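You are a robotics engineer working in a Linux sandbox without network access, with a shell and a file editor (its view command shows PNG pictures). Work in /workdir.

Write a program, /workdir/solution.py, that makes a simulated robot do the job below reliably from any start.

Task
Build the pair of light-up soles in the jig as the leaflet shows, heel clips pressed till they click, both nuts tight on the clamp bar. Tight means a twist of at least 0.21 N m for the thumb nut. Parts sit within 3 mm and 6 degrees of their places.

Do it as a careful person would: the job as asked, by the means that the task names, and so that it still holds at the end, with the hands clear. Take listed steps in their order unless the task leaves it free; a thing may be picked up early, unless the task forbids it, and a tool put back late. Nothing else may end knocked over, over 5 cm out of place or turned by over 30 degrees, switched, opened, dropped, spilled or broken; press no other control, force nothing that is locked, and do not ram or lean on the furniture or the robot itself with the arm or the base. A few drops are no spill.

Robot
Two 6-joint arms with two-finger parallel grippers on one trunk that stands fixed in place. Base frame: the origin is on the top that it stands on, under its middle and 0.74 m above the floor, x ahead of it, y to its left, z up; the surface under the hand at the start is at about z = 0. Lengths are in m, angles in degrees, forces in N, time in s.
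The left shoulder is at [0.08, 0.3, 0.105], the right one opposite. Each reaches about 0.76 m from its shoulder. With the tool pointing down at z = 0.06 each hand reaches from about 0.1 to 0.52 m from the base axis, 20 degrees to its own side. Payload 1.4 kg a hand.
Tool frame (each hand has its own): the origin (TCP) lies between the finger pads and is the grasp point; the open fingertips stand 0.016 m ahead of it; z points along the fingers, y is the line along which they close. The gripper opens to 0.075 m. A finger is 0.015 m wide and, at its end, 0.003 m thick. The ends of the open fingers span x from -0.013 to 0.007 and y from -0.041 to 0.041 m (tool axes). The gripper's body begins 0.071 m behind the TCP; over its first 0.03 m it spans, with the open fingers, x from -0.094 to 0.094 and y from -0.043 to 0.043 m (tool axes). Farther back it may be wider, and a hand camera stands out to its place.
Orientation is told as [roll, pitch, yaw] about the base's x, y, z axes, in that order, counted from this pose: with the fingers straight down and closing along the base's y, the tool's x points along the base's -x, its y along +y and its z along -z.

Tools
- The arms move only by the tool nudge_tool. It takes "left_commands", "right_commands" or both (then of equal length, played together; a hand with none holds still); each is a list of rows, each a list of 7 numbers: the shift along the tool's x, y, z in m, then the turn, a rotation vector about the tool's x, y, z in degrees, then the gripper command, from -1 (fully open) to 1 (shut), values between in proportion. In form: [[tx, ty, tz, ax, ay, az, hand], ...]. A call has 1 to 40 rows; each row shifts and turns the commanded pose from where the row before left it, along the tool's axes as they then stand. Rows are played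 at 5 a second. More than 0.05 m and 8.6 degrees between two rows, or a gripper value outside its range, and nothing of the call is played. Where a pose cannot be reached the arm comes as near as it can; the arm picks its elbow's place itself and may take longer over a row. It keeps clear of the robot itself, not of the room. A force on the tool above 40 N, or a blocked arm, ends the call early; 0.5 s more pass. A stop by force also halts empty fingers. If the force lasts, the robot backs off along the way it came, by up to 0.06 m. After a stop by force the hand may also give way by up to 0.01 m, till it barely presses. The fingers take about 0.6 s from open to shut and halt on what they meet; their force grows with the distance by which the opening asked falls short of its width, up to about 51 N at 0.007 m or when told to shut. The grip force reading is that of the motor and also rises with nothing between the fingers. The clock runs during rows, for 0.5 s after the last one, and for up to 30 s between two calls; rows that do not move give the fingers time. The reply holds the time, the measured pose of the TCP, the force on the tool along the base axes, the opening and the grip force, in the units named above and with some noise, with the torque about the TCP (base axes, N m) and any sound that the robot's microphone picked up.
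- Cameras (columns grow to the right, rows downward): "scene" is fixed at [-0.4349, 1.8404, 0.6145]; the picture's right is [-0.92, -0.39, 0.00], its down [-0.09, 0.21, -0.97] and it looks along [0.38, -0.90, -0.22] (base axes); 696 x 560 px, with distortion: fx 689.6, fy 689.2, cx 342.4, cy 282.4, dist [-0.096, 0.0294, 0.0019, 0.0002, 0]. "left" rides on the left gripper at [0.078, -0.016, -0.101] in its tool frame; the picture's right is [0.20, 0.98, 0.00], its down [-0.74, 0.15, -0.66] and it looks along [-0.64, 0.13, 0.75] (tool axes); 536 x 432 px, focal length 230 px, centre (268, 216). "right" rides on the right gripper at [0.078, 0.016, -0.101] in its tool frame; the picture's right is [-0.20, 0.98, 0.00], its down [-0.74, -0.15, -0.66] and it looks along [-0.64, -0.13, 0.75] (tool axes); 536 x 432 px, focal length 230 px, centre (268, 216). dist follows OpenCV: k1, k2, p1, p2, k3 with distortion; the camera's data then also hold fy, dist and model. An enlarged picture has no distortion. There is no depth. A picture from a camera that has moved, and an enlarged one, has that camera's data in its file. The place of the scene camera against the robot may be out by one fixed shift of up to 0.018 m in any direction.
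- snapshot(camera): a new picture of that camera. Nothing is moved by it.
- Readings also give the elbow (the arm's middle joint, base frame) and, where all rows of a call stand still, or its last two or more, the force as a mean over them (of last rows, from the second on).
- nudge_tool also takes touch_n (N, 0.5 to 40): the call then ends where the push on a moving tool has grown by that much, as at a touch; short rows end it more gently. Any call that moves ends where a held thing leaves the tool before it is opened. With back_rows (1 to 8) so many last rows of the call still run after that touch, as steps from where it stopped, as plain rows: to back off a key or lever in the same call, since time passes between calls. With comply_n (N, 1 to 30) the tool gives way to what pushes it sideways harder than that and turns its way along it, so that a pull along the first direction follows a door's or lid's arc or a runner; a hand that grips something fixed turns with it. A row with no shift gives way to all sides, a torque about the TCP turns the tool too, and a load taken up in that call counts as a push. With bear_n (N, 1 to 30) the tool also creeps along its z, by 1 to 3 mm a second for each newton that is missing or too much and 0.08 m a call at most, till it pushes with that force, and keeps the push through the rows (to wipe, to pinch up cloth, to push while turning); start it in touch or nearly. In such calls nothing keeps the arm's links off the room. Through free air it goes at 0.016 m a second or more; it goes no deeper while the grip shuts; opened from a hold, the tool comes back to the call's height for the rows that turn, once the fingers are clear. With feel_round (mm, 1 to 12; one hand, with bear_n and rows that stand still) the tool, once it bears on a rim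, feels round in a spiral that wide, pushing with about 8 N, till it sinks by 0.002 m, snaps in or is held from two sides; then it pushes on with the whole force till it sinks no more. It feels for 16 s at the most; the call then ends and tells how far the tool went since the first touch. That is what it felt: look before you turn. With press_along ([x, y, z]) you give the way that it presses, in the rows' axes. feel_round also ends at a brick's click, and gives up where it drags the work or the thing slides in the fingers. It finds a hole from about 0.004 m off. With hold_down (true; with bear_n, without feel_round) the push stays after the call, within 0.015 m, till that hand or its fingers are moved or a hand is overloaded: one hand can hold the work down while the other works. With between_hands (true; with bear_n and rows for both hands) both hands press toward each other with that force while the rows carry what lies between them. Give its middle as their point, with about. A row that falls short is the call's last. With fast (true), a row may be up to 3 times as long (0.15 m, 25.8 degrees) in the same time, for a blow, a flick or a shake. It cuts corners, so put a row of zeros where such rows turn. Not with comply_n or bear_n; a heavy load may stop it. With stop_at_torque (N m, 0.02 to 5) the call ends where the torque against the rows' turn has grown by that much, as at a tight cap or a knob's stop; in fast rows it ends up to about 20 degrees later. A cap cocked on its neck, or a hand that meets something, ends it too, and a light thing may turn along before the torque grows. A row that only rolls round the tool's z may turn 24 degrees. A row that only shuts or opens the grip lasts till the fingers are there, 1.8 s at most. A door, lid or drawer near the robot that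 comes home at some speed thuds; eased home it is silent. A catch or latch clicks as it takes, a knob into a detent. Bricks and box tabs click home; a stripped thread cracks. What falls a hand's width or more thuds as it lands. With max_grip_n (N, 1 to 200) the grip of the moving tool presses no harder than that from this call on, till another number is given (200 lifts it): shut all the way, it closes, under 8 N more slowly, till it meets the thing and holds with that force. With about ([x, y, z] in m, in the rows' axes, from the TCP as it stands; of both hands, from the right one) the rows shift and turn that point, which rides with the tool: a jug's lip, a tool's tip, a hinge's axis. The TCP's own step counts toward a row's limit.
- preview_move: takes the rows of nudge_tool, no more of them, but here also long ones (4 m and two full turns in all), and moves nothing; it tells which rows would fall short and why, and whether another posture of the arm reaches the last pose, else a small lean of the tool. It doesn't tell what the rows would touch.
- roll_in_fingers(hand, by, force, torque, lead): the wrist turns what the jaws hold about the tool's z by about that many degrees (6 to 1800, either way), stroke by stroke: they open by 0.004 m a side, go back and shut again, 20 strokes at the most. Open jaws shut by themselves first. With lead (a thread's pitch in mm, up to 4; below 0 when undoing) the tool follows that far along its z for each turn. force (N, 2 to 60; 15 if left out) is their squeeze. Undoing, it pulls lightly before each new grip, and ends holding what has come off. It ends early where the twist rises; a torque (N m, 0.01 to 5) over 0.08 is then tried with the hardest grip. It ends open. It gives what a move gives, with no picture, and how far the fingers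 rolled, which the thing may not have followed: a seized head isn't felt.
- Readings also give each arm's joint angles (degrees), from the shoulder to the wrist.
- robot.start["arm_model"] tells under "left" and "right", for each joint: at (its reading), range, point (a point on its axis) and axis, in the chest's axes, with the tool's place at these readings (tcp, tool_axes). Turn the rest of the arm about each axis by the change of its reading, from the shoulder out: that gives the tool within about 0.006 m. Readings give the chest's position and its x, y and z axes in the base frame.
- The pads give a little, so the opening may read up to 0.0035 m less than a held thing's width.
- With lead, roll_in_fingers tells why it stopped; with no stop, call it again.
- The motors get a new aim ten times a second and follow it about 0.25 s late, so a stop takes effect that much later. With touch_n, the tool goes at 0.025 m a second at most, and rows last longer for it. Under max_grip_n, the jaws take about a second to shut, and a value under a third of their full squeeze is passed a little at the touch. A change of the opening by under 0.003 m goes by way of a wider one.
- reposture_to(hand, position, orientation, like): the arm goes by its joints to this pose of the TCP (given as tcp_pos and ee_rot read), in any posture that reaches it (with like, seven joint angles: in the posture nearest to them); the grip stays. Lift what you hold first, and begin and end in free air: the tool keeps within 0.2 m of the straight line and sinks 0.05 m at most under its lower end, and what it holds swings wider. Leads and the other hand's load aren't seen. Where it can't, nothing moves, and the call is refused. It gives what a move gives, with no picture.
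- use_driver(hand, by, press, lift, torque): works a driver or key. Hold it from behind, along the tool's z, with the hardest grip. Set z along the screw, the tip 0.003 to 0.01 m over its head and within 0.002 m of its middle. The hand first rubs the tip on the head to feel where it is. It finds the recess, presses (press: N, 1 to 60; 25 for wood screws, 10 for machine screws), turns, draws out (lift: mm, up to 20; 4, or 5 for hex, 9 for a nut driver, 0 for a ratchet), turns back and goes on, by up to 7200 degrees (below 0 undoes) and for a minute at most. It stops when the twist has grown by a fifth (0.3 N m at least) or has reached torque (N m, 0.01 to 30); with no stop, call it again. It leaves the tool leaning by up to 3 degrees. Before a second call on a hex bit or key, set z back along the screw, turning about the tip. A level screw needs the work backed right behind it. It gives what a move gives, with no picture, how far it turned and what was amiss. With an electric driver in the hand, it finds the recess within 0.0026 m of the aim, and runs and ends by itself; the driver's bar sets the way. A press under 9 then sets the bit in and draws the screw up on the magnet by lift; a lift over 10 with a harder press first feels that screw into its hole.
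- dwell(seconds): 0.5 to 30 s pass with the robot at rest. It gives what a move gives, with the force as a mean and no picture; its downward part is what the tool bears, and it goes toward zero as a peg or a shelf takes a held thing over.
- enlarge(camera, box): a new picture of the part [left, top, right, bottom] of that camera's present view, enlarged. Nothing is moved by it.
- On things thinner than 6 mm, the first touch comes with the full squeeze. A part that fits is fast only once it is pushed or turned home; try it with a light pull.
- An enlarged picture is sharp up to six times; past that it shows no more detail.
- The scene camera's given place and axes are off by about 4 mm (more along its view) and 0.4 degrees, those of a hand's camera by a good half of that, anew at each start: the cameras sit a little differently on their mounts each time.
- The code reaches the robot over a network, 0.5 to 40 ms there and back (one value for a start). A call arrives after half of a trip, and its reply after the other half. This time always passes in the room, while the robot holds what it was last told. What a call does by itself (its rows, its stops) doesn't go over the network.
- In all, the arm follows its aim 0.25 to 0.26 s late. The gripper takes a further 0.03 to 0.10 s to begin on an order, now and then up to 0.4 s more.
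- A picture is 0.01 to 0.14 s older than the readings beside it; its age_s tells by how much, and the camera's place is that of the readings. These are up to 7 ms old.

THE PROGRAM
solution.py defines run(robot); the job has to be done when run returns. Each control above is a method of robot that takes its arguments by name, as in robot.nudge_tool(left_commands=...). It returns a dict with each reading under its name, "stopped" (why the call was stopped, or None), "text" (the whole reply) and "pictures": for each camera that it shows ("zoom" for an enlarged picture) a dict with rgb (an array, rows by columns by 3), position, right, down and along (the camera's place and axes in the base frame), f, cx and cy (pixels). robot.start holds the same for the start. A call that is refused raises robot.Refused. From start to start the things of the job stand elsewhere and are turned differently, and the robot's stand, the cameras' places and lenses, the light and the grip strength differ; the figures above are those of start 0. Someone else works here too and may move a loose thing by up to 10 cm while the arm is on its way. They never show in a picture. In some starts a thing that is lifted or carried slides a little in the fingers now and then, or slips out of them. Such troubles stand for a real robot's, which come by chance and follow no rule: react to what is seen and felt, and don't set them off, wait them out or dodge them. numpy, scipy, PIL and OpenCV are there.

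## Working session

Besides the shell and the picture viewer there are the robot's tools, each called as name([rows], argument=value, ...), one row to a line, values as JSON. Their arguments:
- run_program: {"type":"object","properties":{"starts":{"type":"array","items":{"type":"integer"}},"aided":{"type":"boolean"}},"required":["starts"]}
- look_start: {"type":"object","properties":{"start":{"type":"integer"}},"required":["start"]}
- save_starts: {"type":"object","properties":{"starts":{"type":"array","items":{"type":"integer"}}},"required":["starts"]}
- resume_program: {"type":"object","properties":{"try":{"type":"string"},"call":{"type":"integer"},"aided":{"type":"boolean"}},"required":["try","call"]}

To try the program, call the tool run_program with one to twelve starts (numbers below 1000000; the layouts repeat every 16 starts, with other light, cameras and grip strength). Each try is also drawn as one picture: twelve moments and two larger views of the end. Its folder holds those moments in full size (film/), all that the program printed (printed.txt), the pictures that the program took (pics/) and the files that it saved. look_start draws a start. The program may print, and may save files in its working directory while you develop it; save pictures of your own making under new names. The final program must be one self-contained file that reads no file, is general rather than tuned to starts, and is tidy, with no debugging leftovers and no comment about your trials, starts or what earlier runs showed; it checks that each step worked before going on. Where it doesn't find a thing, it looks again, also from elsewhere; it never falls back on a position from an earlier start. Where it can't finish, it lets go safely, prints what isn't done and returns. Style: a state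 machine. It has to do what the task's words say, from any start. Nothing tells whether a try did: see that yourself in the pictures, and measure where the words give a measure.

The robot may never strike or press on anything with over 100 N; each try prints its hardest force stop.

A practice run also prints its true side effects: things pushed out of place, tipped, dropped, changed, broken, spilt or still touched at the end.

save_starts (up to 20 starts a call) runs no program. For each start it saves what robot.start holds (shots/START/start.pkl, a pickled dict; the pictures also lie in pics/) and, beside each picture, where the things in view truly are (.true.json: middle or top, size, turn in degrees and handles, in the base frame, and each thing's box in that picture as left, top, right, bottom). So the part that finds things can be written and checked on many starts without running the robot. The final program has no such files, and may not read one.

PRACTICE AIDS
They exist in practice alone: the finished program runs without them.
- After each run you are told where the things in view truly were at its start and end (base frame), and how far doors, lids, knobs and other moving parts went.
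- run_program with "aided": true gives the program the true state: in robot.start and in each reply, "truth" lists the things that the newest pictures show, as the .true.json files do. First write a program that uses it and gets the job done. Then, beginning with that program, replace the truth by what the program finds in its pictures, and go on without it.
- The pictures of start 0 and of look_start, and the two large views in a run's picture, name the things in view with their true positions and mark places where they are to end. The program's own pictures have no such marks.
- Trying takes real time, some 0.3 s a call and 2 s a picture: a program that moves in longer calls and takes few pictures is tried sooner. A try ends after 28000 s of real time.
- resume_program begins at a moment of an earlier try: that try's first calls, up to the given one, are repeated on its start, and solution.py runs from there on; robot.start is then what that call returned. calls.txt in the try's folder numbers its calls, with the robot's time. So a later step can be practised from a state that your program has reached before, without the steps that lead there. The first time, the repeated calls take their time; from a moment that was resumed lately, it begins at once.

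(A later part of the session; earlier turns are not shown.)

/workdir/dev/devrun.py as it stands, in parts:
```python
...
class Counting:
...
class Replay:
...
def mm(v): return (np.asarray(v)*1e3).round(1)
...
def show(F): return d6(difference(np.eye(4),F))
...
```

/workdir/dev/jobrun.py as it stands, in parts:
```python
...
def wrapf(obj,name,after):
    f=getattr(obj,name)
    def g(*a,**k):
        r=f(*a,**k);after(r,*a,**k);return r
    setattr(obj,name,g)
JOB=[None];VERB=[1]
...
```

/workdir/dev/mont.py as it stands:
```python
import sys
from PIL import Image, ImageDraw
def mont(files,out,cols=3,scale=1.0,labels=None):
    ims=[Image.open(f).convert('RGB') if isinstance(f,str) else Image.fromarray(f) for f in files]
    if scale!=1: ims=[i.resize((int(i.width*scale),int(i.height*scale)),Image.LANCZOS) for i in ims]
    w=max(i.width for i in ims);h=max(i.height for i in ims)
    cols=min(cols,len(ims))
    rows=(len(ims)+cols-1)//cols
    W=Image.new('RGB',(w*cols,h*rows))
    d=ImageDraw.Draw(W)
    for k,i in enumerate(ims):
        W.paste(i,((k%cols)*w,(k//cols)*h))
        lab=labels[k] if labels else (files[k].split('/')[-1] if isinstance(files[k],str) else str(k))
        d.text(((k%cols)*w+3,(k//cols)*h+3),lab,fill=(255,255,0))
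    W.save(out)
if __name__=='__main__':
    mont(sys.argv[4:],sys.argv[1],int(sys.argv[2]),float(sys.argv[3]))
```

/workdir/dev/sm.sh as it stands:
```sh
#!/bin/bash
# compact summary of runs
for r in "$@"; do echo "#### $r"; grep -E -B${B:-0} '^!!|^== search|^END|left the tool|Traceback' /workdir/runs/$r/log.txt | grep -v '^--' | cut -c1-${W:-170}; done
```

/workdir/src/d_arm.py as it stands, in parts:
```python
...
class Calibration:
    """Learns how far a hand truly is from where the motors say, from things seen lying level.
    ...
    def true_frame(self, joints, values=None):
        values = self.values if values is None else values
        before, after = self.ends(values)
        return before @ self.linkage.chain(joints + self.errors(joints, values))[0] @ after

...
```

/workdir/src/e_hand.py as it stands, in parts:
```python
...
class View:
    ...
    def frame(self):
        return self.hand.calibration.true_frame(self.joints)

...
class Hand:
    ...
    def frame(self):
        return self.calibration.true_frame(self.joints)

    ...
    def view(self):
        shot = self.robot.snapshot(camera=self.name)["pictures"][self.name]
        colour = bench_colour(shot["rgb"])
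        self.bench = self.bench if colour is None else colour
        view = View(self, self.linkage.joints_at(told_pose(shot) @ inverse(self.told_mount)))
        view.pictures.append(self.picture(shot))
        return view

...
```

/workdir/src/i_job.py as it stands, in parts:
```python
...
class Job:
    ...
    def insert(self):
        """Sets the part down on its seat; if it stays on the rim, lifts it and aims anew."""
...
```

run_program(starts=[80,81,82,83,84,85,86,87])

```text
start 80: the program ran to its end; ended at 1746 s after 1113 calls; force stops 0; side effects: none; picture: runs/033_start80/film.png
truly, at the start (base frame, m): lilac outsole middle [0.305, -0.354, 0.006], turned -86.0 degrees; white midsole middle [0.184, 0.166, 0.012], turned -92.0 degrees; light module middle [0.473, 0.02, 0.006], turned -175.0 degrees; arch shank middle [0.345, 0.146, 0.006], turned -118.0 degrees; gel pad middle [0.519, 0.146, 0.006], turned 153.0 degrees; pink insole middle [0.256, 0.271, 0.02], turned -98.0 degrees; lilac outsole middle [0.305, 0.054, 0.006], turned -93.0 degrees; white midsole middle [0.244, -0.461, 0.012], turned -93.0 degrees; light module middle [0.423, -0.654, 0.006], turned 19.0 degrees; arch shank middle [0.455, -0.421, 0.006], turned -66.0 degrees; gel pad middle [0.478, -0.483, 0.006], turned 105.0 degrees; pink insole middle [0.289, -0.556, 0.02], turned -90.0 degrees; clamp bar middle [0.476, -0.164, 0.006], turned -88.0 degrees; heel clip middle [0.617, 0.19, 0.01], turned -173.0 degrees; thumb nut middle [0.395, 0.238, 0.008], turned -64.0 degrees; heel clip middle [0.376, -0.463, 0.01], turned 93.0 degrees
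truly, at the end (base frame, m): lilac outsole middle [0.328, -0.095, 0.018], turned -90.0 degrees; white midsole middle [0.328, -0.096, 0.027], turned -90.0 degrees; pink insole middle [0.327, -0.096, 0.038], turned -89.0 degrees; lilac outsole middle [0.329, -0.205, 0.018], turned -90.0 degrees; white midsole middle [0.328, -0.205, 0.027], turned -90.0 degrees; pink insole middle [0.328, -0.206, 0.038], turned -90.0 degrees; clamp bar middle [0.365, -0.151, 0.046], turned -90.0 degrees; heel clip middle [0.262, -0.205, 0.038], turned -91.0 degrees; thumb nut middle [0.365, -0.028, 0.06], turned -54.0 degrees; heel clip middle [0.261, -0.096, 0.038], turned -91.0 degrees; thumb nut middle [0.365, -0.272, 0.06], turned 9.0 degrees; insole rest middle [0.289, -0.555, 0.009], turned -90.0 degrees; insole rest middle [0.256, 0.27, 0.009], turned -98.0 degrees
ferry: the left arm was stopped: stopped in row 14 (left hand): the held thing left the tool; the commanded pose is now the measured one
Both soles are built and clamped.

start 81: the program ran to its end; ended at 1327 s after 857 calls; force stops 0; side effects: none; picture: runs/033_start81/film.png
truly, at the start (base frame, m): lilac outsole middle [0.255, 0.046, 0.006], turned -86.0 degrees; white midsole middle [0.266, 0.561, 0.012], turned -86.0 degrees; light module middle [0.504, 0.498, 0.006], turned 60.0 degrees; arch shank middle [0.405, 0.551, 0.006], turned -102.0 degrees; gel pad middle [0.494, 0.755, 0.006], turned 21.0 degrees; pink insole middle [0.333, 0.658, 0.02], turned -87.0 degrees; lilac outsole middle [0.255, 0.454, 0.006], turned -93.0 degrees; white midsole middle [0.211, -0.061, 0.012], turned -99.0 degrees; light module middle [0.381, 0.077, 0.006], turned -158.0 degrees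; arch shank middle [0.401, 0.005, 0.006], turned -85.0 degrees; gel pad middle [0.42, 0.135, 0.006], turned -165.0 degrees; pink insole middle [0.191, -0.189, 0.02], turned -70.0 degrees; clamp bar middle [0.479, 0.09, 0.006], turned 92.0 degrees; heel clip middle [0.547, 0.659, 0.01], turned -70.0 degrees; thumb nut middle [0.426, 0.412, 0.008], turned -33.0 degrees; heel clip middle [0.346, -0.25, 0.01], turned 1.0 degrees
truly, at the end (base frame, m): lilac outsole middle [0.28, 0.304, 0.018], turned -89.0 degrees; white midsole middle [0.28, 0.304, 0.027], turned -90.0 degrees; pink insole middle [0.278, 0.305, 0.038], turned -90.0 degrees; lilac outsole middle [0.279, 0.196, 0.018], turned -90.0 degrees; white midsole middle [0.279, 0.197, 0.027], turned -90.0 degrees; pink insole middle [0.278, 0.197, 0.038], turned -91.0 degrees; clamp bar middle [0.315, 0.251, 0.046], turned 90.0 degrees; heel clip middle [0.213, 0.303, 0.038], turned -89.0 degrees; thumb nut middle [0.315, 0.372, 0.06], turned -74.0 degrees; heel clip middle [0.212, 0.197, 0.038], turned -90.0 degrees; thumb nut middle [0.315, 0.128, 0.06], turned 123.0 degrees; insole rest middle [0.333, 0.657, 0.009], turned -87.0 degrees; insole rest middle [0.19, -0.188, 0.009], turned -70.0 degrees
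Both soles are built and clamped.

start 82: the program ran to its end; ended at 1664 s after 1033 calls; force stops 0; side effects: none; picture: runs/033_start82/film.png
truly, at the start (base frame, m): lilac outsole middle [0.255, 0.046, 0.006], turned -86.0 degrees; white midsole middle [0.236, 0.552, 0.012], turned -88.0 degrees; light module middle [0.488, 0.491, 0.006], turned 179.0 degrees; arch shank middle [0.47, 0.405, 0.006], turned -60.0 degrees; gel pad middle [0.344, 0.657, 0.006], turned 131.0 degrees; pink insole middle [0.181, 0.69, 0.02], turned -88.0 degrees; lilac outsole middle [0.264, 0.461, 0.006], turned -89.0 degrees; white midsole middle [0.246, -0.055, 0.012], turned -87.0 degrees; light module middle [0.453, 0.0, 0.006], turned -117.0 degrees; arch shank middle [0.375, -0.039, 0.006], turned -103.0 degrees; gel pad middle [0.493, -0.069, 0.006], turned 123.0 degrees; pink insole middle [0.197, -0.16, 0.02], turned -81.0 degrees; clamp bar middle [0.448, 0.226, 0.006], turned -87.0 degrees; thumb nut middle [0.55, 0.526, 0.008], turned -130.0 degrees; heel clip middle [0.381, -0.209, 0.01], turned 79.0 degrees; thumb nut middle [0.463, 0.053, 0.008], turned 173.0 degrees
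truly, at the end (base frame, m): lilac outsole middle [0.281, 0.305, 0.018], turned -90.0 degrees; white midsole middle [0.282, 0.305, 0.027], turned -90.0 degrees; pink insole middle [0.282, 0.305, 0.038], turned -91.0 degrees; lilac outsole middle [0.28, 0.196, 0.018], turned -90.0 degrees; white midsole middle [0.28, 0.196, 0.027], turned -90.0 degrees; pink insole middle [0.28, 0.197, 0.038], turned -90.0 degrees; clamp bar middle [0.316, 0.249, 0.046], turned 90.0 degrees; heel clip middle [0.215, 0.304, 0.038], turned -90.0 degrees; thumb nut middle [0.315, 0.372, 0.06], turned -30.0 degrees; heel clip middle [0.214, 0.197, 0.038], turned -92.0 degrees; thumb nut middle [0.315, 0.128, 0.06], turned -109.0 degrees; insole rest middle [0.181, 0.69, 0.009], turned -88.0 degrees
grip: the fingers missed the heel clip
grip: the fingers missed the insole
screw: the thumb nut is not on its stud
Both soles are built and clamped.

start 83: the program ran to its end; ended at 1610 s after 1049 calls; force stops 0; side effects: none; picture: runs/033_start83/film.png
truly, at the start (base frame, m): lilac outsole middle [0.255, -0.354, 0.006], turned -86.0 degrees; white midsole middle [0.191, 0.156, 0.012], turned -97.0 degrees; light module middle [0.458, 0.151, 0.006], turned -146.0 degrees; arch shank middle [0.337, 0.134, 0.006], turned -74.0 degrees; gel pad middle [0.569, 0.188, 0.006], turned 30.0 degrees; pink insole middle [0.225, 0.3, 0.02], turned -122.0 degrees; lilac outsole middle [0.231, 0.055, 0.006], turned -93.0 degrees; white midsole middle [0.222, -0.456, 0.012], turned -86.0 degrees; light module middle [0.454, -0.388, 0.006], turned 79.0 degrees; arch shank middle [0.355, -0.428, 0.006], turned -76.0 degrees; gel pad middle [0.45, -0.622, 0.006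], turned 121.0 degrees; pink insole middle [0.206, -0.579, 0.02], turned -75.0 degrees; clamp bar middle [0.45, -0.196, 0.006], turned -103.0 degrees; heel clip middle [0.377, 0.223, 0.01], turned 6.0 degrees; thumb nut middle [0.422, 0.345, 0.008], turned 110.0 degrees; heel clip middle [0.353, -0.613, 0.01], turned -101.0 degrees
truly, at the end (base frame, m): lilac outsole middle [0.281, -0.095, 0.018], turned -90.0 degrees; white midsole middle [0.281, -0.095, 0.027], turned -90.0 degrees; pink insole middle [0.282, -0.096, 0.038], turned -89.0 degrees; lilac outsole middle [0.281, -0.204, 0.018], turned -90.0 degrees; white midsole middle [0.28, -0.204, 0.027], turned -90.0 degrees; pink insole middle [0.28, -0.203, 0.038], turned -90.0 degrees; clamp bar middle [0.316, -0.15, 0.046], turned -90.0 degrees; heel clip middle [0.215, -0.095, 0.038], turned -90.0 degrees; thumb nut middle [0.315, -0.028, 0.06], turned 92.0 degrees; heel clip middle [0.214, -0.203, 0.038], turned -90.0 degrees; thumb nut middle [0.315, -0.272, 0.06], turned 2.0 degrees; insole rest middle [0.206, -0.578, 0.009], turned -75.0 degrees; insole rest middle [0.225, 0.3, 0.009], turned -122.0 degrees
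Both soles are built and clamped.

start 84: the program ran to its end; ended at 1374 s after 849 calls; force stops 0; side effects: none; picture: runs/033_start84/film.png
truly, at the start (base frame, m): lilac outsole middle [0.255, -0.354, 0.006], turned -86.0 degrees; white midsole middle [0.245, 0.157, 0.012], turned -93.0 degrees; light module middle [0.449, 0.162, 0.006], turned -165.0 degrees; arch shank middle [0.429, 0.112, 0.006], turned -89.0 degrees; gel pad middle [0.441, 0.044, 0.006], turned 60.0 degrees; pink insole middle [0.213, 0.27, 0.02], turned -84.0 degrees; lilac outsole middle [0.255, 0.054, 0.006], turned -93.0 degrees; white midsole middle [0.262, -0.458, 0.012], turned -84.0 degrees; light module middle [0.491, -0.431, 0.006], turned -22.0 degrees; arch shank middle [0.428, -0.344, 0.006], turned -88.0 degrees; gel pad middle [0.412, -0.659, 0.006], turned 107.0 degrees; pink insole middle [0.278, -0.56, 0.02], turned -86.0 degrees; clamp bar middle [0.45, -0.161, 0.006], turned -87.0 degrees; heel clip middle [0.506, 0.319, 0.01], turned 121.0 degrees; thumb nut middle [0.521, 0.238, 0.008], turned -100.0 degrees; heel clip middle [0.476, -0.558, 0.01], turned -63.0 degrees
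truly, at the end (base frame, m): lilac outsole middle [0.28, -0.095, 0.018], turned -90.0 degrees; white midsole middle [0.28, -0.095, 0.027], turned -90.0 degrees; pink insole middle [0.279, -0.096, 0.038], turned -90.0 degrees; lilac outsole middle [0.28, -0.204, 0.018], turned -90.0 degrees; white midsole middle [0.279, -0.205, 0.027], turned -91.0 degrees; pink insole middle [0.279, -0.204, 0.038], turned -90.0 degrees; clamp bar middle [0.315, -0.151, 0.046], turned -90.0 degrees; heel clip middle [0.213, -0.096, 0.038], turned -91.0 degrees; thumb nut middle [0.315, -0.028, 0.06], turned -118.0 degrees; heel clip middle [0.213, -0.203, 0.038], turned -91.0 degrees; thumb nut middle [0.315, -0.272, 0.06], turned 139.0 degrees; insole rest middle [0.278, -0.56, 0.009], turned -86.0 degrees; insole rest middle [0.213, 0.269, 0.009], turned -84.0 degrees
Both soles are built and clamped.

start 85: the program ran to its end; ended at 1357 s after 837 calls; force stops 0; side effects: none; picture: runs/033_start85/film.png
truly, at the start (base frame, m): lilac outsole middle [0.255, 0.046, 0.006], turned -86.0 degrees; white midsole middle [0.244, 0.561, 0.012], turned -92.0 degrees; light module middle [0.58, 0.493, 0.006], turned 19.0 degrees; arch shank middle [0.345, 0.478, 0.006], turned -81.0 degrees; gel pad middle [0.473, 0.492, 0.006], turned -4.0 degrees; pink insole middle [0.134, 0.681, 0.02], turned -65.0 degrees; lilac outsole middle [0.215, 0.463, 0.006], turned -90.0 degrees; white midsole middle [0.268, -0.06, 0.012], turned -91.0 degrees; light module middle [0.46, -0.105, 0.006], turned -164.0 degrees; arch shank middle [0.415, 0.002, 0.006], turned -109.0 degrees; gel pad middle [0.298, -0.189, 0.006], turned 92.0 degrees; pink insole middle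 [0.169, -0.182, 0.02], turned -73.0 degrees; clamp bar middle [0.428, 0.303, 0.006], turned -82.0 degrees; heel clip middle [0.536, 0.661, 0.01], turned -98.0 degrees; thumb nut middle [0.399, 0.65, 0.008], turned -80.0 degrees; heel clip middle [0.382, -0.158, 0.01], turned -161.0 degrees
truly, at the end (base frame, m): lilac outsole middle [0.279, 0.305, 0.018], turned -90.0 degrees; white midsole middle [0.278, 0.304, 0.027], turned -90.0 degrees; pink insole middle [0.279, 0.305, 0.038], turned -90.0 degrees; lilac outsole middle [0.28, 0.195, 0.018], turned -90.0 degrees; white midsole middle [0.28, 0.195, 0.027], turned -90.0 degrees; pink insole middle [0.279, 0.196, 0.038], turned -90.0 degrees; clamp bar middle [0.314, 0.251, 0.046], turned 90.0 degrees; heel clip middle [0.212, 0.304, 0.038], turned -89.0 degrees; thumb nut middle [0.315, 0.372, 0.06], turned 102.0 degrees; heel clip middle [0.213, 0.195, 0.038], turned -89.0 degrees; thumb nut middle [0.315, 0.128, 0.06], turned 24.0 degrees; insole rest middle [0.135, 0.681, 0.009], turned -65.0 degrees; insole rest middle [0.169, -0.181, 0.009], turned -73.0 degrees
Both soles are built and clamped.

start 86: the program ran to its end; ended at 1384 s after 842 calls; force stops 0; side effects: none; picture: runs/033_start86/film.png
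truly, at the start (base frame, m): lilac outsole middle [0.215, 0.045, 0.006], turned -90.0 degrees; white midsole middle [0.24, 0.543, 0.012], turned 86.0 degrees; light module middle [0.565, 0.498, 0.006], turned 148.0 degrees; arch shank middle [0.368, 0.502, 0.006], turned -54.0 degrees; gel pad middle [0.231, 0.77, 0.006], turned 17.0 degrees; pink insole middle [0.267, 0.658, 0.02], turned -89.0 degrees; lilac outsole middle [0.15, 0.433, 0.006], turned 81.0 degrees; white midsole middle [0.17, -0.046, 0.012], turned -91.0 degrees; light module middle [0.447, -0.067, 0.006], turned 89.0 degrees; arch shank middle [0.368, 0.028, 0.006], turned -64.0 degrees; gel pad middle [0.373, -0.234, 0.006], turned 9.0 degrees; pink insole middle [0.248, -0.201, 0.02], turned -87.0 degrees; clamp bar middle [0.438, 0.269, 0.006], turned -89.0 degrees; heel clip middle [0.506, 0.672, 0.01], turned -73.0 degrees; thumb nut middle [0.441, 0.455, 0.008], turned 45.0 degrees; heel clip middle [0.46, -0.2, 0.01], turned -152.0 degrees
truly, at the end (base frame, m): lilac outsole middle [0.28, 0.304, 0.018], turned -90.0 degrees; white midsole middle [0.279, 0.304, 0.027], turned -90.0 degrees; pink insole middle [0.28, 0.304, 0.038], turned -91.0 degrees; lilac outsole middle [0.28, 0.196, 0.018], turned -90.0 degrees; white midsole middle [0.28, 0.196, 0.027], turned -90.0 degrees; pink insole middle [0.28, 0.195, 0.038], turned -91.0 degrees; clamp bar middle [0.314, 0.251, 0.046], turned 90.0 degrees; heel clip middle [0.213, 0.303, 0.038], turned -90.0 degrees; thumb nut middle [0.315, 0.372, 0.06], turned -13.0 degrees; heel clip middle [0.214, 0.197, 0.038], turned -90.0 degrees; thumb nut middle [0.315, 0.128, 0.06], turned 175.0 degrees; insole rest middle [0.267, 0.658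, 0.009], turned -89.0 degrees; insole rest middle [0.248, -0.201, 0.009], turned -87.0 degrees
fit: the left arm was stopped: stopped in row 2 (left hand): the held thing left the tool; the commanded pose is now the measured one
ferry: the left arm was stopped: stopped in row 6 (left hand): the held thing left the tool; the commanded pose is now the measured one
Both soles are built and clamped.

start 87: the program ran to its end; ended at 1439 s after 876 calls; force stops 0; side effects: none; picture: runs/033_start87/film.png
truly, at the start (base frame, m): lilac outsole middle [0.254, -0.354, 0.006], turned -86.0 degrees; white midsole middle [0.245, 0.164, 0.012], turned -89.0 degrees; light module middle [0.421, 0.001, 0.006], turned 5.0 degrees; arch shank middle [0.471, 0.07, 0.006], turned -98.0 degrees; gel pad middle [0.441, 0.228, 0.006], turned -169.0 degrees; pink insole middle [0.255, 0.256, 0.02], turned -90.0 degrees; lilac outsole middle [0.255, 0.054, 0.006], turned -93.0 degrees; white midsole middle [0.277, -0.46, 0.012], turned -89.0 degrees; light module middle [0.368, -0.587, 0.006], turned 51.0 degrees; arch shank middle [0.403, -0.354, 0.006], turned -105.0 degrees; gel pad middle [0.404, -0.484, 0.006], turned -91.0 degrees; pink insole middle [0.196, -0.588, 0.02], turned -61.0 degrees; clamp bar middle [0.428, -0.18, 0.006], turned -88.0 degrees; heel clip middle [0.454, 0.381, 0.01], turned -109.0 degrees; thumb nut middle [0.579, 0.109, 0.008], turned -65.0 degrees; heel clip middle [0.477, -0.555, 0.01], turned 83.0 degrees
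truly, at the end (base frame, m): lilac outsole middle [0.279, -0.096, 0.018], turned -90.0 degrees; white midsole middle [0.278, -0.095, 0.027], turned -90.0 degrees; pink insole middle [0.278, -0.095, 0.038], turned -89.0 degrees; lilac outsole middle [0.279, -0.205, 0.018], turned -90.0 degrees; white midsole middle [0.278, -0.205, 0.027], turned -90.0 degrees; pink insole middle [0.277, -0.205, 0.038], turned -89.0 degrees; clamp bar middle [0.315, -0.151, 0.046], turned -90.0 degrees; heel clip middle [0.212, -0.205, 0.038], turned -91.0 degrees; thumb nut middle [0.315, -0.028, 0.06], turned -78.0 degrees; heel clip middle [0.212, -0.096, 0.038], turned -91.0 degrees; thumb nut middle [0.315, -0.272, 0.06], turned 171.0 degrees; insole rest middle [0.196, -0.588, 0.009], turned -61.0 degrees; insole rest middle [0.255, 0.255, 0.009], turned -90.0 degrees
Both soles are built and clamped.
```

```bash
cd /workdir; B=9 W=200 dev/sm.sh 033_start82 | sed 's/stops so far.*//' ; python3 dev/st.py 033_start8{0,1,2,3,4,5,6,7} | tail -30
```

```text
#### 033_start82
== let_go ('midsole', 1) [177] t=282 
   [178] l {'bear_n': 7} rel [ 0.04  0.33 -0.49  0.05 -0.16 -0.06] F [ 0.2 -1.4  6.7] T -0.01 gap 59.3 
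== check ('midsole', 1) [181] t=287 
   [183] gauge jig z1.5 sup 0.96 seen 1455 step [-0.5  -0.45 -0.06  0.04  0.03 -0.01]
   [183] gauge midsole z4 sup 1.00 seen 992 step [ 0.5   0.36  0.21  0.17  0.02 -0.21]
   [183] gauge midsole z0.4 sup 1.00 seen 992 step [ 0.5   0.33  0.2   0.07  0.01 -0.21]
== choose ('midsole', -1) [183] t=287 
== approach ('midsole', -1) [183] t=287 left [284.  20.  15.] thing [265.19 -36.54 -17.79   8.19  -2.78   3.55] grasp [-18.    18.68  12.5    0.     0.     0.  ] gap 37.5
   [186] spot n=22 sup 0.36 seen 994 step [-5.48 -0.44  7.65 14.18  9.14 -5.37] 
== search ('midsole', -1) [186] t=292 
   [497] spot n=11 sup 0.96 seen 349 step [-5.37 -2.17 -7.11 -5.31  1.87  8.09] 
== choose ('heel clip', -1) [497] t=799 
== approach ('heel clip', -1) [497] t=799 right [ 284.   36. -165.] thing [ 394.82 -230.77   -7.11   -4.07   -7.22  167.9 ] grasp [   6.55   31.39   11.     -0.     -0.   -173.73] gap 20.8
   [500] spot n=1 sup 1.00 seen 355 step [-0.5   2.31  0.96 -0.64  1.46  0.38] 
== grip ('heel clip', -1) [500] t=803 
   [502] r {'heed': 0} at [ 380.41 -263.86   18.63    1.78   -1.57   -5.21] F [ 0.5  0.2 -0.3] T 0.0 gap 21.0 
   [502] settled [-0.37  0.09 -0.43  0.06 -0.04  0.1 ]
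   [503] settled [ 0.37 -0.34 -0.32  0.05 -0.15  0.1 ]
   [504] r {'max_grip_n': 200} at [ 381.5  -263.42    1.74    1.96   -1.88   -5.2 ] F [-0.5 -1.   3.4] T -0.03 gap 5.8 
!! grip: the fingers missed the heel clip
   [616] spot n=1 sup 0.97 seen 464 step [ 0.41 -2.85  1.11  0.47 -0.29 -0.15] 
== grip ('insole', -1) [616] t=964 
   [617] settled [-0.7  -0.22  0.44 -0.14  0.03  0.14]
   [619] r {'heed': 0} at [ 177.85 -178.62    2.41    2.14   -0.79    8.64] F [-0.9 -0.2 -0.2] T -0.02 gap 68.0 
   [619] settled [ 0.66  0.4  -0.33  0.3  -0.11 -0.05]
   [620] r {'bear_n': 2} at [ 178.39 -179.13   -2.25    2.25   -0.9     8.54] F [-0.2  0.2  0.6] T 0.01 gap 68.0 
   [621] r {'bear_n': 2} at [ 177.09 -179.38   -5.94    2.25   -0.89    8.74] F [ 0.2  0.  -0.1] T -0.02 gap 68.0 
   [622] r {'bear_n': 2} at [ 177.38 -179.69   -9.96    2.25   -0.9     8.64] F [-1.1 -0.1  2.2] T -0.01 gap 67.9 
   [623] r {'max_grip_n': 200} at [ 176.92 -179.82  -10.14    2.05   -0.81    8.74] F [-0.4  0.1  2.5] T -0.01 gap 53.7 
!! grip: the fingers missed the insole
   [769] l {'heed': 0} rel [ 0.92  0.96 19.57  0.45 -0.42  0.18] F [ 0.5 -0.5 -0.4] T 0.0 gap 27.8 
   [770] l {'heed': 0} rel [-0.41 -0.47 17.72 -0.16  0.23 -0.11] F [-0.2 -0.1 -1.5] T -0.01 gap 27.8 
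   [770] settled [-0.47 -0.18 -0.28 -0.02  0.28 -0.11]
   [771] l {'bear_n': 4} rel [-0.47 -0.37 11.41  0.14 -0.17 -0.01] F [1.2 1.1 3.7] T 0.0 gap 27.8 
== screw ('thumb nut', 1) [771] t=1177 
   [774] l {'fast': True} at [321.79 368.2   56.18   0.53   0.45 113.25] F [-0.8 -0.8 -0.7] T -0.05 gap 42.9 
   [775] l {'heed': 0} at [320.62 367.58  61.52  -0.12  -0.23 113.64] F [-0.2 -0.5  0. ] T 0.0 gap 42.9 
   [775] settled [-0.96  0.18  1.15  0.11 -0.19  0.13]
   [776] l {'max_grip_n': 28} at [321.85 368.4   60.07  -0.25  -0.41 113.73] F [ 0.3 -0.1 -0.1] T -0.02 gap 7.5 
!! screw: the thumb nut is not on its stud
== recover ('thumb nut', 1) [776] t=1185 
== find_nut ('thumb nut', 1) [778] t=1189 
   [782] gauge jig z1.5 sup 0.98 seen 1246 step [ 0.37 -0.41 -0.07  0.04 -0.06  0.  ]
   [782] gauge thumb nut z4 sup 0.20 seen 170 step [ 0.12 -0.04 -0.16  0.    0.03  0.  ]
== search ('thumb nut', 1) [782] t=1199 
   [1026] l {'max_grip_n': 200} at [320.07 121.91  61.43  -0.08   0.51  47.84] F [-0.2 -2.   0.8] T 0.38 gap 26.5 
   [1027] l {'max_grip_n': 200} at [320.17 122.15  61.44  -0.24   0.4   46.84] F [-0.2 -2.3  0.5] T 0.48 gap 26.5 
   [1028] l {'max_grip_n': 200} at [320.01 121.91  61.48  -0.15   0.49  45.53] F [-0.8 -0.7  0.2] T 0.55 gap 26.5 
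== check ('thumb nut', -1) [1030] t=1658 
   [1032] gauge jig z1.5 sup 0.85 seen 2653 step [-0.88  0.47  0.15  0.93  0.12  0.74]
   [1032] gauge thumb nut z4 sup 1.00 seen 169 step [-0.1   0.92  0.86 -0.34 -0.62 -0.02]
   [1032] gauge thumb nut z0.4 sup 1.00 seen 171 step [-0.04  0.68  0.09 -0.01 -0.01  0.01]
== choose None [1032] t=1658 
== finish None [1032] t=1658 
!! Both soles are built and clamped.
END None None t=1664 cpu=191
   86@605  0.3 | end -0.2 0.5 0.5 | ld 0.93 | z0.4 t0.0 firm 0.96 d1.2
   87@582  0.5 | end 0.0 0.0 0.2 | ld 0.97 | z-0.3 t0.5 firm 0.99 d1.1
   87@604  1.2 | end 0.1 0.3 1.1 | ld 0.92 | z0.0 t2.2 firm 0.97 d0.8
# clamp bar
   80@776  26.4>26.5 / 17.6>1.2 | end 0.3 -0.1 -0.3 | ld 1.00 | z-0.5 t1.0 firm 1.00 d1.3
   81@627  26.8>-0.0 | end -2.0 0.3 -0.1 | ld 0.99 | z-0.7 t0.8 firm 0.96 d0.1
   82@695  26.6>24.5 / 26.7>22.8 / 19.3>-1.6 | end 1.5 -0.8 -1.7 | ld 1.00 | z-0.4 t0.2 firm 0.98 d0.9
   83@657  26.0>25.9 / 25.9>26.0 / 26.2>26.0 / 26.5>26.6 / 26.2>26.1 / 26.2>17.9 / 26.4>26.3 / 25.9>26.1 / 19.6>-0.8 | end 1.7 2.8 -2.3 | ld 0.97 | z0.1 t0.1 firm 0.99 d0.6
   84@617  19.6>-1.4 | end 0.4 -2.5 -1.4 | ld 1.00 | z-1.1 t1.2 firm 0.96 d0.2
   85@607  23.5>-0.5 | end 0.8 -1.5 -0.5 | ld 0.99 | z-0.4 t1.9 firm 0.99 d1.4
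   86@627  16.8>-0.5 | end -1.6 -0.9 -0.5 | ld 1.00 | z-0.8 t1.3 firm 0.96 d1.1
   87@627  22.0>0.3 | end 1.7 -1.0 -0.3 | ld 0.99 | z-0.2 t0.7 firm 0.99 d0.6
# thumb nut
   80@835  15.9>15.8 / 16.1>8.4 | end 1.4 0.4 8.4 | ld 0.99 | z0.7 t0.8 firm 0.96 d0.7
   80@1021 9.6 | end 0.3 0.8 9.6 | ld 0.98 | z1.2 t0.4 firm 0.99 d0.8
   81@657  16.8>16.6 / 17.0>9.6 | end -0.7 -1.5 9.6 | ld 1.00 | z1.5 t1.1 firm 1.00 d1.4
   81@764  16.2>15.9 / 8.6,8.6 | end -1.1 1.2 8.6 | ld 0.99 | z0.3 t0.4 firm 1.00 d1.2
   82@762  11.4 | end -0.5 -0.4 11.4 | ld 0.85
   82@810  11.6>11.6 / 12.5>12.5 / 13.2>13.3 / 7.9,6.1 | end -0.3 -0.1 6.1 | ld 0.86 | z1.0 t0.1 firm 1.00 d0.5
   82@940  13.7>13.4 / 7.5,6.1 | end -0.6 0.8 6.1 | ld 0.96 | z0.9 t0.7 firm 1.00 d0.7
   83@790  14.8>14.7 / 15.1>14.9 / 15.7>15.1 / 15.4>15.1 / 15.4>15.0 / 15.7>7.7 | end -2.3 -0.1 7.7 | ld 0.98 | z1.0 t0.2 firm 0.99 d0.5
   83@956  15.1>7.4 | end -0.4 -0.2 7.4 | ld 1.00 | z1.2 t0.5 firm 0.99 d0.6
   84@664  8.6,7.1 | end 1.0 0.1 7.1 | ld 0.96 | z0.5 t0.3 firm 1.00 d0.0
   84@759  8.1,8.0 | end -0.4 0.0 8.0 | ld 0.92 | z1.6 t0.5 firm 0.99 d0.6
   85@637  16.3>16.2 / 8.4 | end 1.4 -1.3 8.4 | ld 0.98 | z0.8 t0.6 firm 1.00 d0.8
   85@745  16.0>15.9 / 8.6,8.4 | end 0.6 1.2 8.4 | ld 0.97 | z1.1 t0.9 firm 1.00 d0.6
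   86@654  8.2,8.1 | end -0.7 -0.1 8.1 | ld 0.98 | z0.9 t0.4 firm 1.00 d0.3
   86@761  8.6,7.8 | end -0.3 -0.4 7.8 | ld 0.96 | z0.9 t0.7 firm 1.00 d0.6
   87@679  9.2,8.9 | end -0.8 0.4 8.9 | ld 0.97 | z1.0 t0.5 firm 1.00 d0.6
   87@782  8.0,7.8 | end 0.2 0.5 7.8 | ld 0.98 | z1.1 t0.2 firm 1.00 d0.4
```

```bash
cd /workdir; cat > dev/t_cal.py <<'EOF'
"""replays the survey of a run, printing each lesson"""
from jobrun import *
def survey(run,verbose=True):
    os.makedirs('/workdir/tmp/off',exist_ok=True);os.chdir('/workdir/tmp/off')
    rb=Counting(Replay(run));job=Job(rb);JOB[0]=job
    snaps=[n for n in sorted(rb.r.tr) if rb.r.tr[n][0]=='snapshot']
    def sweep(hand,stations):
        vs=[]
        for s in stations: n=snaps.pop(0);rb.r.n=n-1;vs.append(hand.view());NUM[tuple(vs[-1].joints)]=n
        return vs
    job.sweep=sweep;job.park=lambda h:0
    for h in job.hands: h.travel=lambda *a,**k:0
    job.survey();return job
NUM={};L=[]
learn=Calibration.learn
def l2(c,joints,seen,spread,height,lm):
    g=c.true_frame(joints)@seen;r=learn(c,joints,seen,spread,height,lm)
    L.append((c,joints,seen,spread,height,lm,r))
    if V[0]: print(NUM.get(tuple(joints)),lm.name,lm.side,r,'guess',show(g),'d',mm(np.linalg.norm(seen[:3,3])),'off',(c.values[:6]/DEG).round(1),mm(c.values[10]))
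    return r
Calibration.learn=l2;V=[0]
if __name__=='__main__':
    V[0]=1;survey(sys.argv[1])
EOF
cd dev; python3 t_cal.py 033_start82 | cut -c1-170
```

```text
38 outsole 1 True guess [263.84  52.8    2.01   1.82   0.08   1.57] d 132.4 off [-0.  -0.  -0.  -1.5 -0.7  0.1] -2.3
4 outsole -1 True guess [267.19 450.19  -2.98   0.1    0.62  -1.69] d 198.3 off [-0.   0.1 -0.1 -1.4 -1.1 -0. ] -2.0
36 outsole 1 True guess [260.29  45.18  -0.42  -0.29   0.05   1.53] d 135.4 off [ 0.   0.2 -0.1 -1.5 -0.9  2.3] -2.0
30 outsole -1 True guess [270.68 456.64  -0.42   0.52   0.01   0.28] d 168.2 off [ 0.   0.2 -0.1 -1.5 -1.   2.3] -2.1
20 outsole -1 True guess [269.78 456.19  -0.46   0.17  -0.13   0.58] d 145.7 off [ 0.   0.2 -0.1 -1.6 -1.   2.3] -1.8
14 outsole 1 True guess [261.57  41.91  -0.01  -0.14   0.14   4.  ] d 183.8 off [ 0.   0.2 -0.1 -1.6 -1.   2.3] -1.9
16 outsole -1 True guess [271.08 457.59  -1.48   0.6   -0.12   0.31] d 243.1 off [ 0.   0.2 -0.1 -1.6 -1.   2.3] -1.9
20 midsole 1 True guess [242.02 547.3    0.06   0.32   0.1    1.48] d 165.3 off [ 0.   0.2 -0.1 -1.6 -1.   2.3] -1.8
18 midsole 1 True guess [242.22 547.36   0.3    0.15   0.15   1.44] d 232.1 off [ 0.   0.2 -0.  -1.6 -1.   2.3] -1.9
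26 midsole 1 True guess [243.02 546.73   0.34   0.2    0.03   1.36] d 127.4 off [ 0.   0.2 -0.1 -1.7 -1.1  2.2] -1.8
38 midsole -1 True guess [251.44 -59.09   0.39  -0.08   0.19   2.81] d 138.9 off [ 0.   0.2 -0.1 -1.7 -1.   2.2] -1.8
36 midsole -1 True guess [251.28 -59.03   0.3   -0.04   0.06   3.01] d 191.8 off [ 0.   0.3 -0.1 -1.7 -1.   2.3] -1.9
14 midsole -1 True guess [252.09 -58.79   0.06  -0.22   0.1    3.1 ] d 259.9 off [ 0.   0.2 -0.1 -1.7 -1.   2.2] -1.9
32 clamp bar 0 True guess [454.38 220.8   -0.63  -1.45  -1.    92.24] d 153.3 off [ 0.   0.2 -0.  -1.7 -1.   2.2] -1.8
44 clamp bar 0 True guess [452.48 222.3    0.15  -0.    -0.3   92.52] d 177.1 off [ 0.   0.2  0.2 -2.  -1.   2.3] -0.7
30 clamp bar 0 True guess [454.39 221.01  -0.51  -1.45  -0.97  92.38] d 238.7 off [ 0.   0.2  0.2 -2.  -1.   2.3] -0.6
16 clamp bar 0 True guess [456.03 221.96  -1.44  -1.87  -0.83  92.07] d 219.6 off [ 0.   0.2  0.2 -2.  -1.   2.3] -0.4
12 clamp bar 0 True guess [461.19 218.26  -3.14  -1.43  -2.71  93.35] d 346.6 off [ 0.   0.2  0.3 -2.  -1.   2.3] -0.2
16 jig 0 True guess [286.59 245.85  -0.2   -0.04   0.15  -0.03] d 142.3 off [ 0.   0.2  0.3 -2.  -1.   2.3] -0.2
14 jig 0 True guess [286.74 245.7   -0.01   0.03   0.08  -0.1 ] d 167.1 off [ 0.   0.1  0.3 -2.  -1.   2.3] -0.2
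8 jig 0 True guess [286.47 245.01  -0.2    0.01   0.05  -0.27] d 134.5 off [ 0.   0.1  0.3 -2.  -1.   2.4] -0.1
10 jig 0 True guess [286.68 244.61   0.28   0.06  -0.15  -0.25] d 205.9 off [ 0.   0.1  0.4 -2.  -1.   2.4] 0.1
52 insole 1 True guess [187.7  684.39  17.81  -0.12   0.18   2.15] d 165.6 off [ 0.   0.1  0.4 -2.  -1.   2.4] 0.0
40 insole -1 True guess [ 203.18 -162.51   18.14    0.1     0.05    9.01] d 168.7 off [ 0.   0.1  0.4 -2.  -1.   2.4] -0.0
38 insole -1 True guess [ 202.97 -163.05   18.1    -0.28    0.01    8.81] d 197.2 off [ 0.   0.1  0.4 -2.  -1.   2.4] 0.0
20 insole 1 True guess [187.05 684.24  18.21   0.36   0.14   2.33] d 259.0 off [ 0.   0.1  0.3 -2.  -1.   2.4] -0.2
52 heel clip 0 True guess [345.67 756.61  -2.35   0.82   0.29 101.5 ] d 179.1 off [ 0.   0.2  0.3 -1.9 -1.   2.4] -0.5
40 heel clip 0 True guess [ 385.52 -211.45   -0.68   -0.39    0.28  170.31] d 221.2 off [ 0.   0.2  0.3 -1.9 -1.   2.4] -0.5
52 gel pad 0 True guess [349.11 650.99   1.41   0.3   -0.76  42.18] d 165.0 off [ 0.   0.2  0.3 -1.9 -1.   2.4] -0.4
42 gel pad 0 True guess [498.3  -72.49  -0.19  -0.5   -0.87  33.13] d 197.1 off [ 0.   0.2  0.3 -2.  -1.   2.4] -0.4
48 light module 0 True guess [493.59 485.55  -1.26  -0.54  -1.15  88.6 ] d 159.6 off [ 0.   0.2  0.3 -2.  -1.   2.4] -0.3
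42 light module 0 True guess [458.92  -3.7   -0.68  -0.94  -0.1  152.23] d 162.7 off [ 0.   0.1  0.3 -2.  -1.   2.4] -0.3
42 arch shank 0 True guess [380.6  -42.84  -0.38  -0.48   0.35 167.16] d 159.6 off [ 0.   0.1  0.4 -2.  -1.   2.4] -0.3
46 arch shank 0 True guess [476.03 400.05  -0.55  -0.06  -0.24  29.79] d 187.4 off [ 0.   0.1  0.4 -2.  -1.   2.4] -0.3
44 thumb nut 0 True guess [467.17  49.88   1.07  -0.47  -0.05   0.62] d 179.6 off [ 0.   0.1  0.4 -2.  -1.   2.4] -0.3
48 thumb nut 0 True guess [554.68 519.26  -0.54  -0.01   0.02  -0.66] d 184.6 off [ 0.   0.1  0.3 -2.  -1.   2.4] -0.3
94 outsole -1 True guess [240.74  42.9   17.36  -9.38   6.97   4.82] d 143.6 off [  0.    0.6   0.3 -10.3   0.7  -0.5] -5.3
90 outsole 1 False guess [299.99  91.84  -5.85   8.07  -5.41   4.68] d 196.5 off [  0.    0.6   0.3 -10.3   0.7  -0.5] -5.3
92 midsole -1 False guess [273.3    3.23 -17.79   8.19  -2.78   3.56] d 128.5 off [  0.    0.6   0.3 -10.3   0.7  -0.5] -5.3
90 midsole -1 False guess [292.44 -10.88 -14.81   6.72  -5.73   3.52] d 144.1 off [  0.    0.6   0.3 -10.3   0.7  -0.5] -5.3
66 insole -1 True guess [ 224.02 -100.61    1.63    6.52   -2.91    9.36] d 135.2 off [-0.   0.4  0.9 -8.1 -0.5 -0.9] -6.8
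68 insole -1 False guess [ 229.31 -128.25    8.96    1.81   -0.07   11.45] d 129.1 off [-0.   0.4  0.9 -8.1 -0.5 -0.9] -6.8
88 heel clip 0 True guess [ 417.   -186.56   -8.56   -4.92    1.68  161.76] d 115.5 off [-0.   0.3  1.2 -7.  -2.4 -0.8] -7.4
96 gel pad 0 True guess [510.11 -26.05   2.26   1.69  -2.17  33.89] d 181.5 off [ 0.   0.2  1.1 -6.7 -2.4 -0.6] -7.3
96 light module 0 True guess [468.64  40.24   3.59  -1.97  -1.6  153.24] d 161.0 off [ 0.   0.1  1.1 -6.4 -2.2 -0.6] -7.3
90 arch shank 0 True guess [385.21  -4.5    0.76  -1.38  -2.71 169.79] d 143.9 off [ 0.   0.1  1.2 -6.2 -2.1 -0.5] -7.3
96 thumb nut 0 True guess [479.53  93.63   1.71   1.09  -1.21   0.09] d 187.0 off [ 0.   0.   1.2 -6.1 -2.1 -0.5] -7.4
94 thumb nut 0 False guess [456.1   93.78  -1.39   1.93  -0.17   4.18] d 230.9 off [ 0.   0.   1.2 -6.1 -2.1 -0.5] -7.4
```

```bash
cd /workdir/dev; cat > ../tmp/t12.py <<'EOF'
import sys;sys.path.insert(0,'/workdir/dev')
from t_cal import *
fa=base.find_all
base.find_all=lambda views,name,*a,**k: fa(views,name,*a,**k) if name=='outsole' and views[0].hand.name=='right' else []
def pm(r,v,t,*a,**k):
    print(NUM[tuple(v.joints)],t.side,'from',show(t.frame)[[0,1,5]],'sup',round(r[0].support,2),round(r[0].seen),show(v.frame@r[1]));pic(f'{NUM[tuple(v.joints)]}_{t.side}_{r[0].support:.2f}')
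wrapf(base,'measure',pm)
try: survey('033_start82')
except Trouble: pass
EOF
python3 ../tmp/t12.py; cd ../tmp/off; ls; python3 ../../dev/mont.py ../a.png 2 0.8 $(ls *_94_*.png | head -4)
```

```text
94 -1 from [244.08  50.05  -1.65] sup 0.76 505 [240.74  42.9   17.36  -9.38   6.97   4.82]
94 -1 from [240.74  42.9    4.25] sup 0.46 483 [244.31  45.37  -4.54  -0.35   0.1    2.14]
92 1 from [ 283.14   93.76 -173.66] sup 0.49 1050 [ 281.7   100.12   -4.91    6.97    7.9  -176.49]
92 1 from [ 281.7   100.12 -177.  ] sup 0.43 1034 [ 282.96  103.65   -4.85    5.43    5.24 -179.31]
92 1 from [280.34  93.76   9.56] sup 0.61 1044 [284.13 102.89 -10.93  -0.14  -5.7    2.52]
92 1 from [284.13 102.89   2.53] sup 0.67 1040 [284.69 106.04  -6.26   6.1   -3.56   3.34]
92 -1 from [283.14  93.76   9.56] sup 0.61 1092 [281.93  97.43  -3.06  -1.29  -3.15   4.13]
92 -1 from [281.93  97.43   4.17] sup 0.64 1090 [280.93  97.02   2.11   3.04  -0.23   5.3 ]
92 -1 from [ 283.14   93.76 -178.44] sup 0.47 1096 [280.55  99.5   -6.35 -10.3   -0.39 174.43]
92 -1 from [280.55  99.5  174.69] sup 0.36 1070 [282.5  102.83  -5.18  -5.91  -7.12 172.28]
90 1 from [292.75  86.61   9.56] sup 0.87 1031 [299.99  91.84  -5.85   8.07  -5.41   4.68]
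90 1 from [299.99  91.84   4.29] sup 0.49 1006 [300.57  91.38  -1.85   2.24  -5.46  -0.46]
90 1 from [ 292.75   89.41 -164.1 ] sup 0.41 1024 [ 297.27   95.72   -5.87    1.71   -4.08 -162.67]
90 -1 from [292.75  86.61   9.56] sup 0.62 1040 [298.21  90.57  -3.83   6.58  -1.84   8.38]
90 -1 from [298.21  90.57   8.26] sup 0.57 1056 [300.43  85.22   3.29  -0.4    1.55  13.8 ]
90 -1 from [ 292.75   86.61 -164.1 ] sup 0.36 1042 [ 294.33   87.71    0.59   -0.67   -2.41 -160.37]
68 1 from [289.52 100.97   9.56] sup 0.56 1070 [296.88 100.22   0.81   5.78   6.41  17.84]
68 1 from [296.88 100.22  18.19] sup 0.46 1068 [299.06 106.48  -4.04   6.64   2.74  16.54]
68 1 from [ 289.52   98.17 -178.44] sup 0.36 1018 [286.31  96.92   0.38  -4.03  -3.78 178.58]
68 -1 from [289.52 100.97   9.56] sup 0.49 1112 [297.09 102.61   0.26   6.22   5.31  17.96]
68 -1 from [297.09 102.61  18.25] sup 0.51 1114 [299.96 107.16  -3.27   5.64   3.35  17.27]
68 -1 from [ 289.52   98.17 -178.44] sup 0.4 1108 [293.23 107.6   -7.53  -3.13  -6.7  179.04]
62 1 from [351.17  95.02  28.67] sup 0.62 573 [344.31  93.82   0.96   5.85  -3.53  20.63]
62 1 from [344.31  93.82  20.45] sup 0.58 523 [337.98  92.42  -2.25  -0.61  -3.5   16.26]
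62 1 from [ 351.17   86.62 -149.77] sup 0.55 591 [ 350.38   88.5    -1.4    -2.51    1.94 -151.99]
62 1 from [ 350.38   88.5  -152.  ] sup 0.62 565 [ 349.04   89.11   -0.27   -3.17    1.95 -153.8 ]
62 -1 from [351.17  92.22  28.67] sup 0.58 636 [345.27  87.49   3.63   2.41  -2.51  23.1 ]
62 -1 from [345.27  87.49  23.06] sup 0.46 652 [349.65  91.18  -0.31  -0.15   2.24  26.15]
62 -1 from [ 351.17   86.62 -149.77] sup 0.52 612 [ 347.05   85.4    -1.13   -1.13    3.29 -151.82]
62 -1 from [ 347.05   85.4  -151.85] sup 0.52 578 [ 344.31   85.46   -1.4     0.63    2.71 -154.64]
log.txt
v0052_62_-1_0.46.png
v0052_62_-1_0.52.png
v0052_62_-1_0.58.png
v0052_62_1_0.55.png
v0052_62_1_0.58.png
v0052_62_1_0.62.png
v0052_68_-1_0.40.png
v0052_68_-1_0.49.png
v0052_68_-1_0.51.png
v0052_68_1_0.36.png
v0052_68_1_0.46.png
v0052_68_1_0.56.png
v0052_90_-1_0.36.png
v0052_90_-1_0.57.png
v0052_90_-1_0.62.png
v0052_90_1_0.41.png
v0052_90_1_0.49.png
v0052_90_1_0.87.png
v0052_92_-1_0.36.png
v0052_92_-1_0.47.png
v0052_92_-1_0.61.png
v0052_92_-1_0.64.png
v0052_92_1_0.43.png
v0052_92_1_0.49.png
v0052_92_1_0.61.png
v0052_92_1_0.67.png
v0052_94_-1_0.46.png
v0052_94_-1_0.76.png
```

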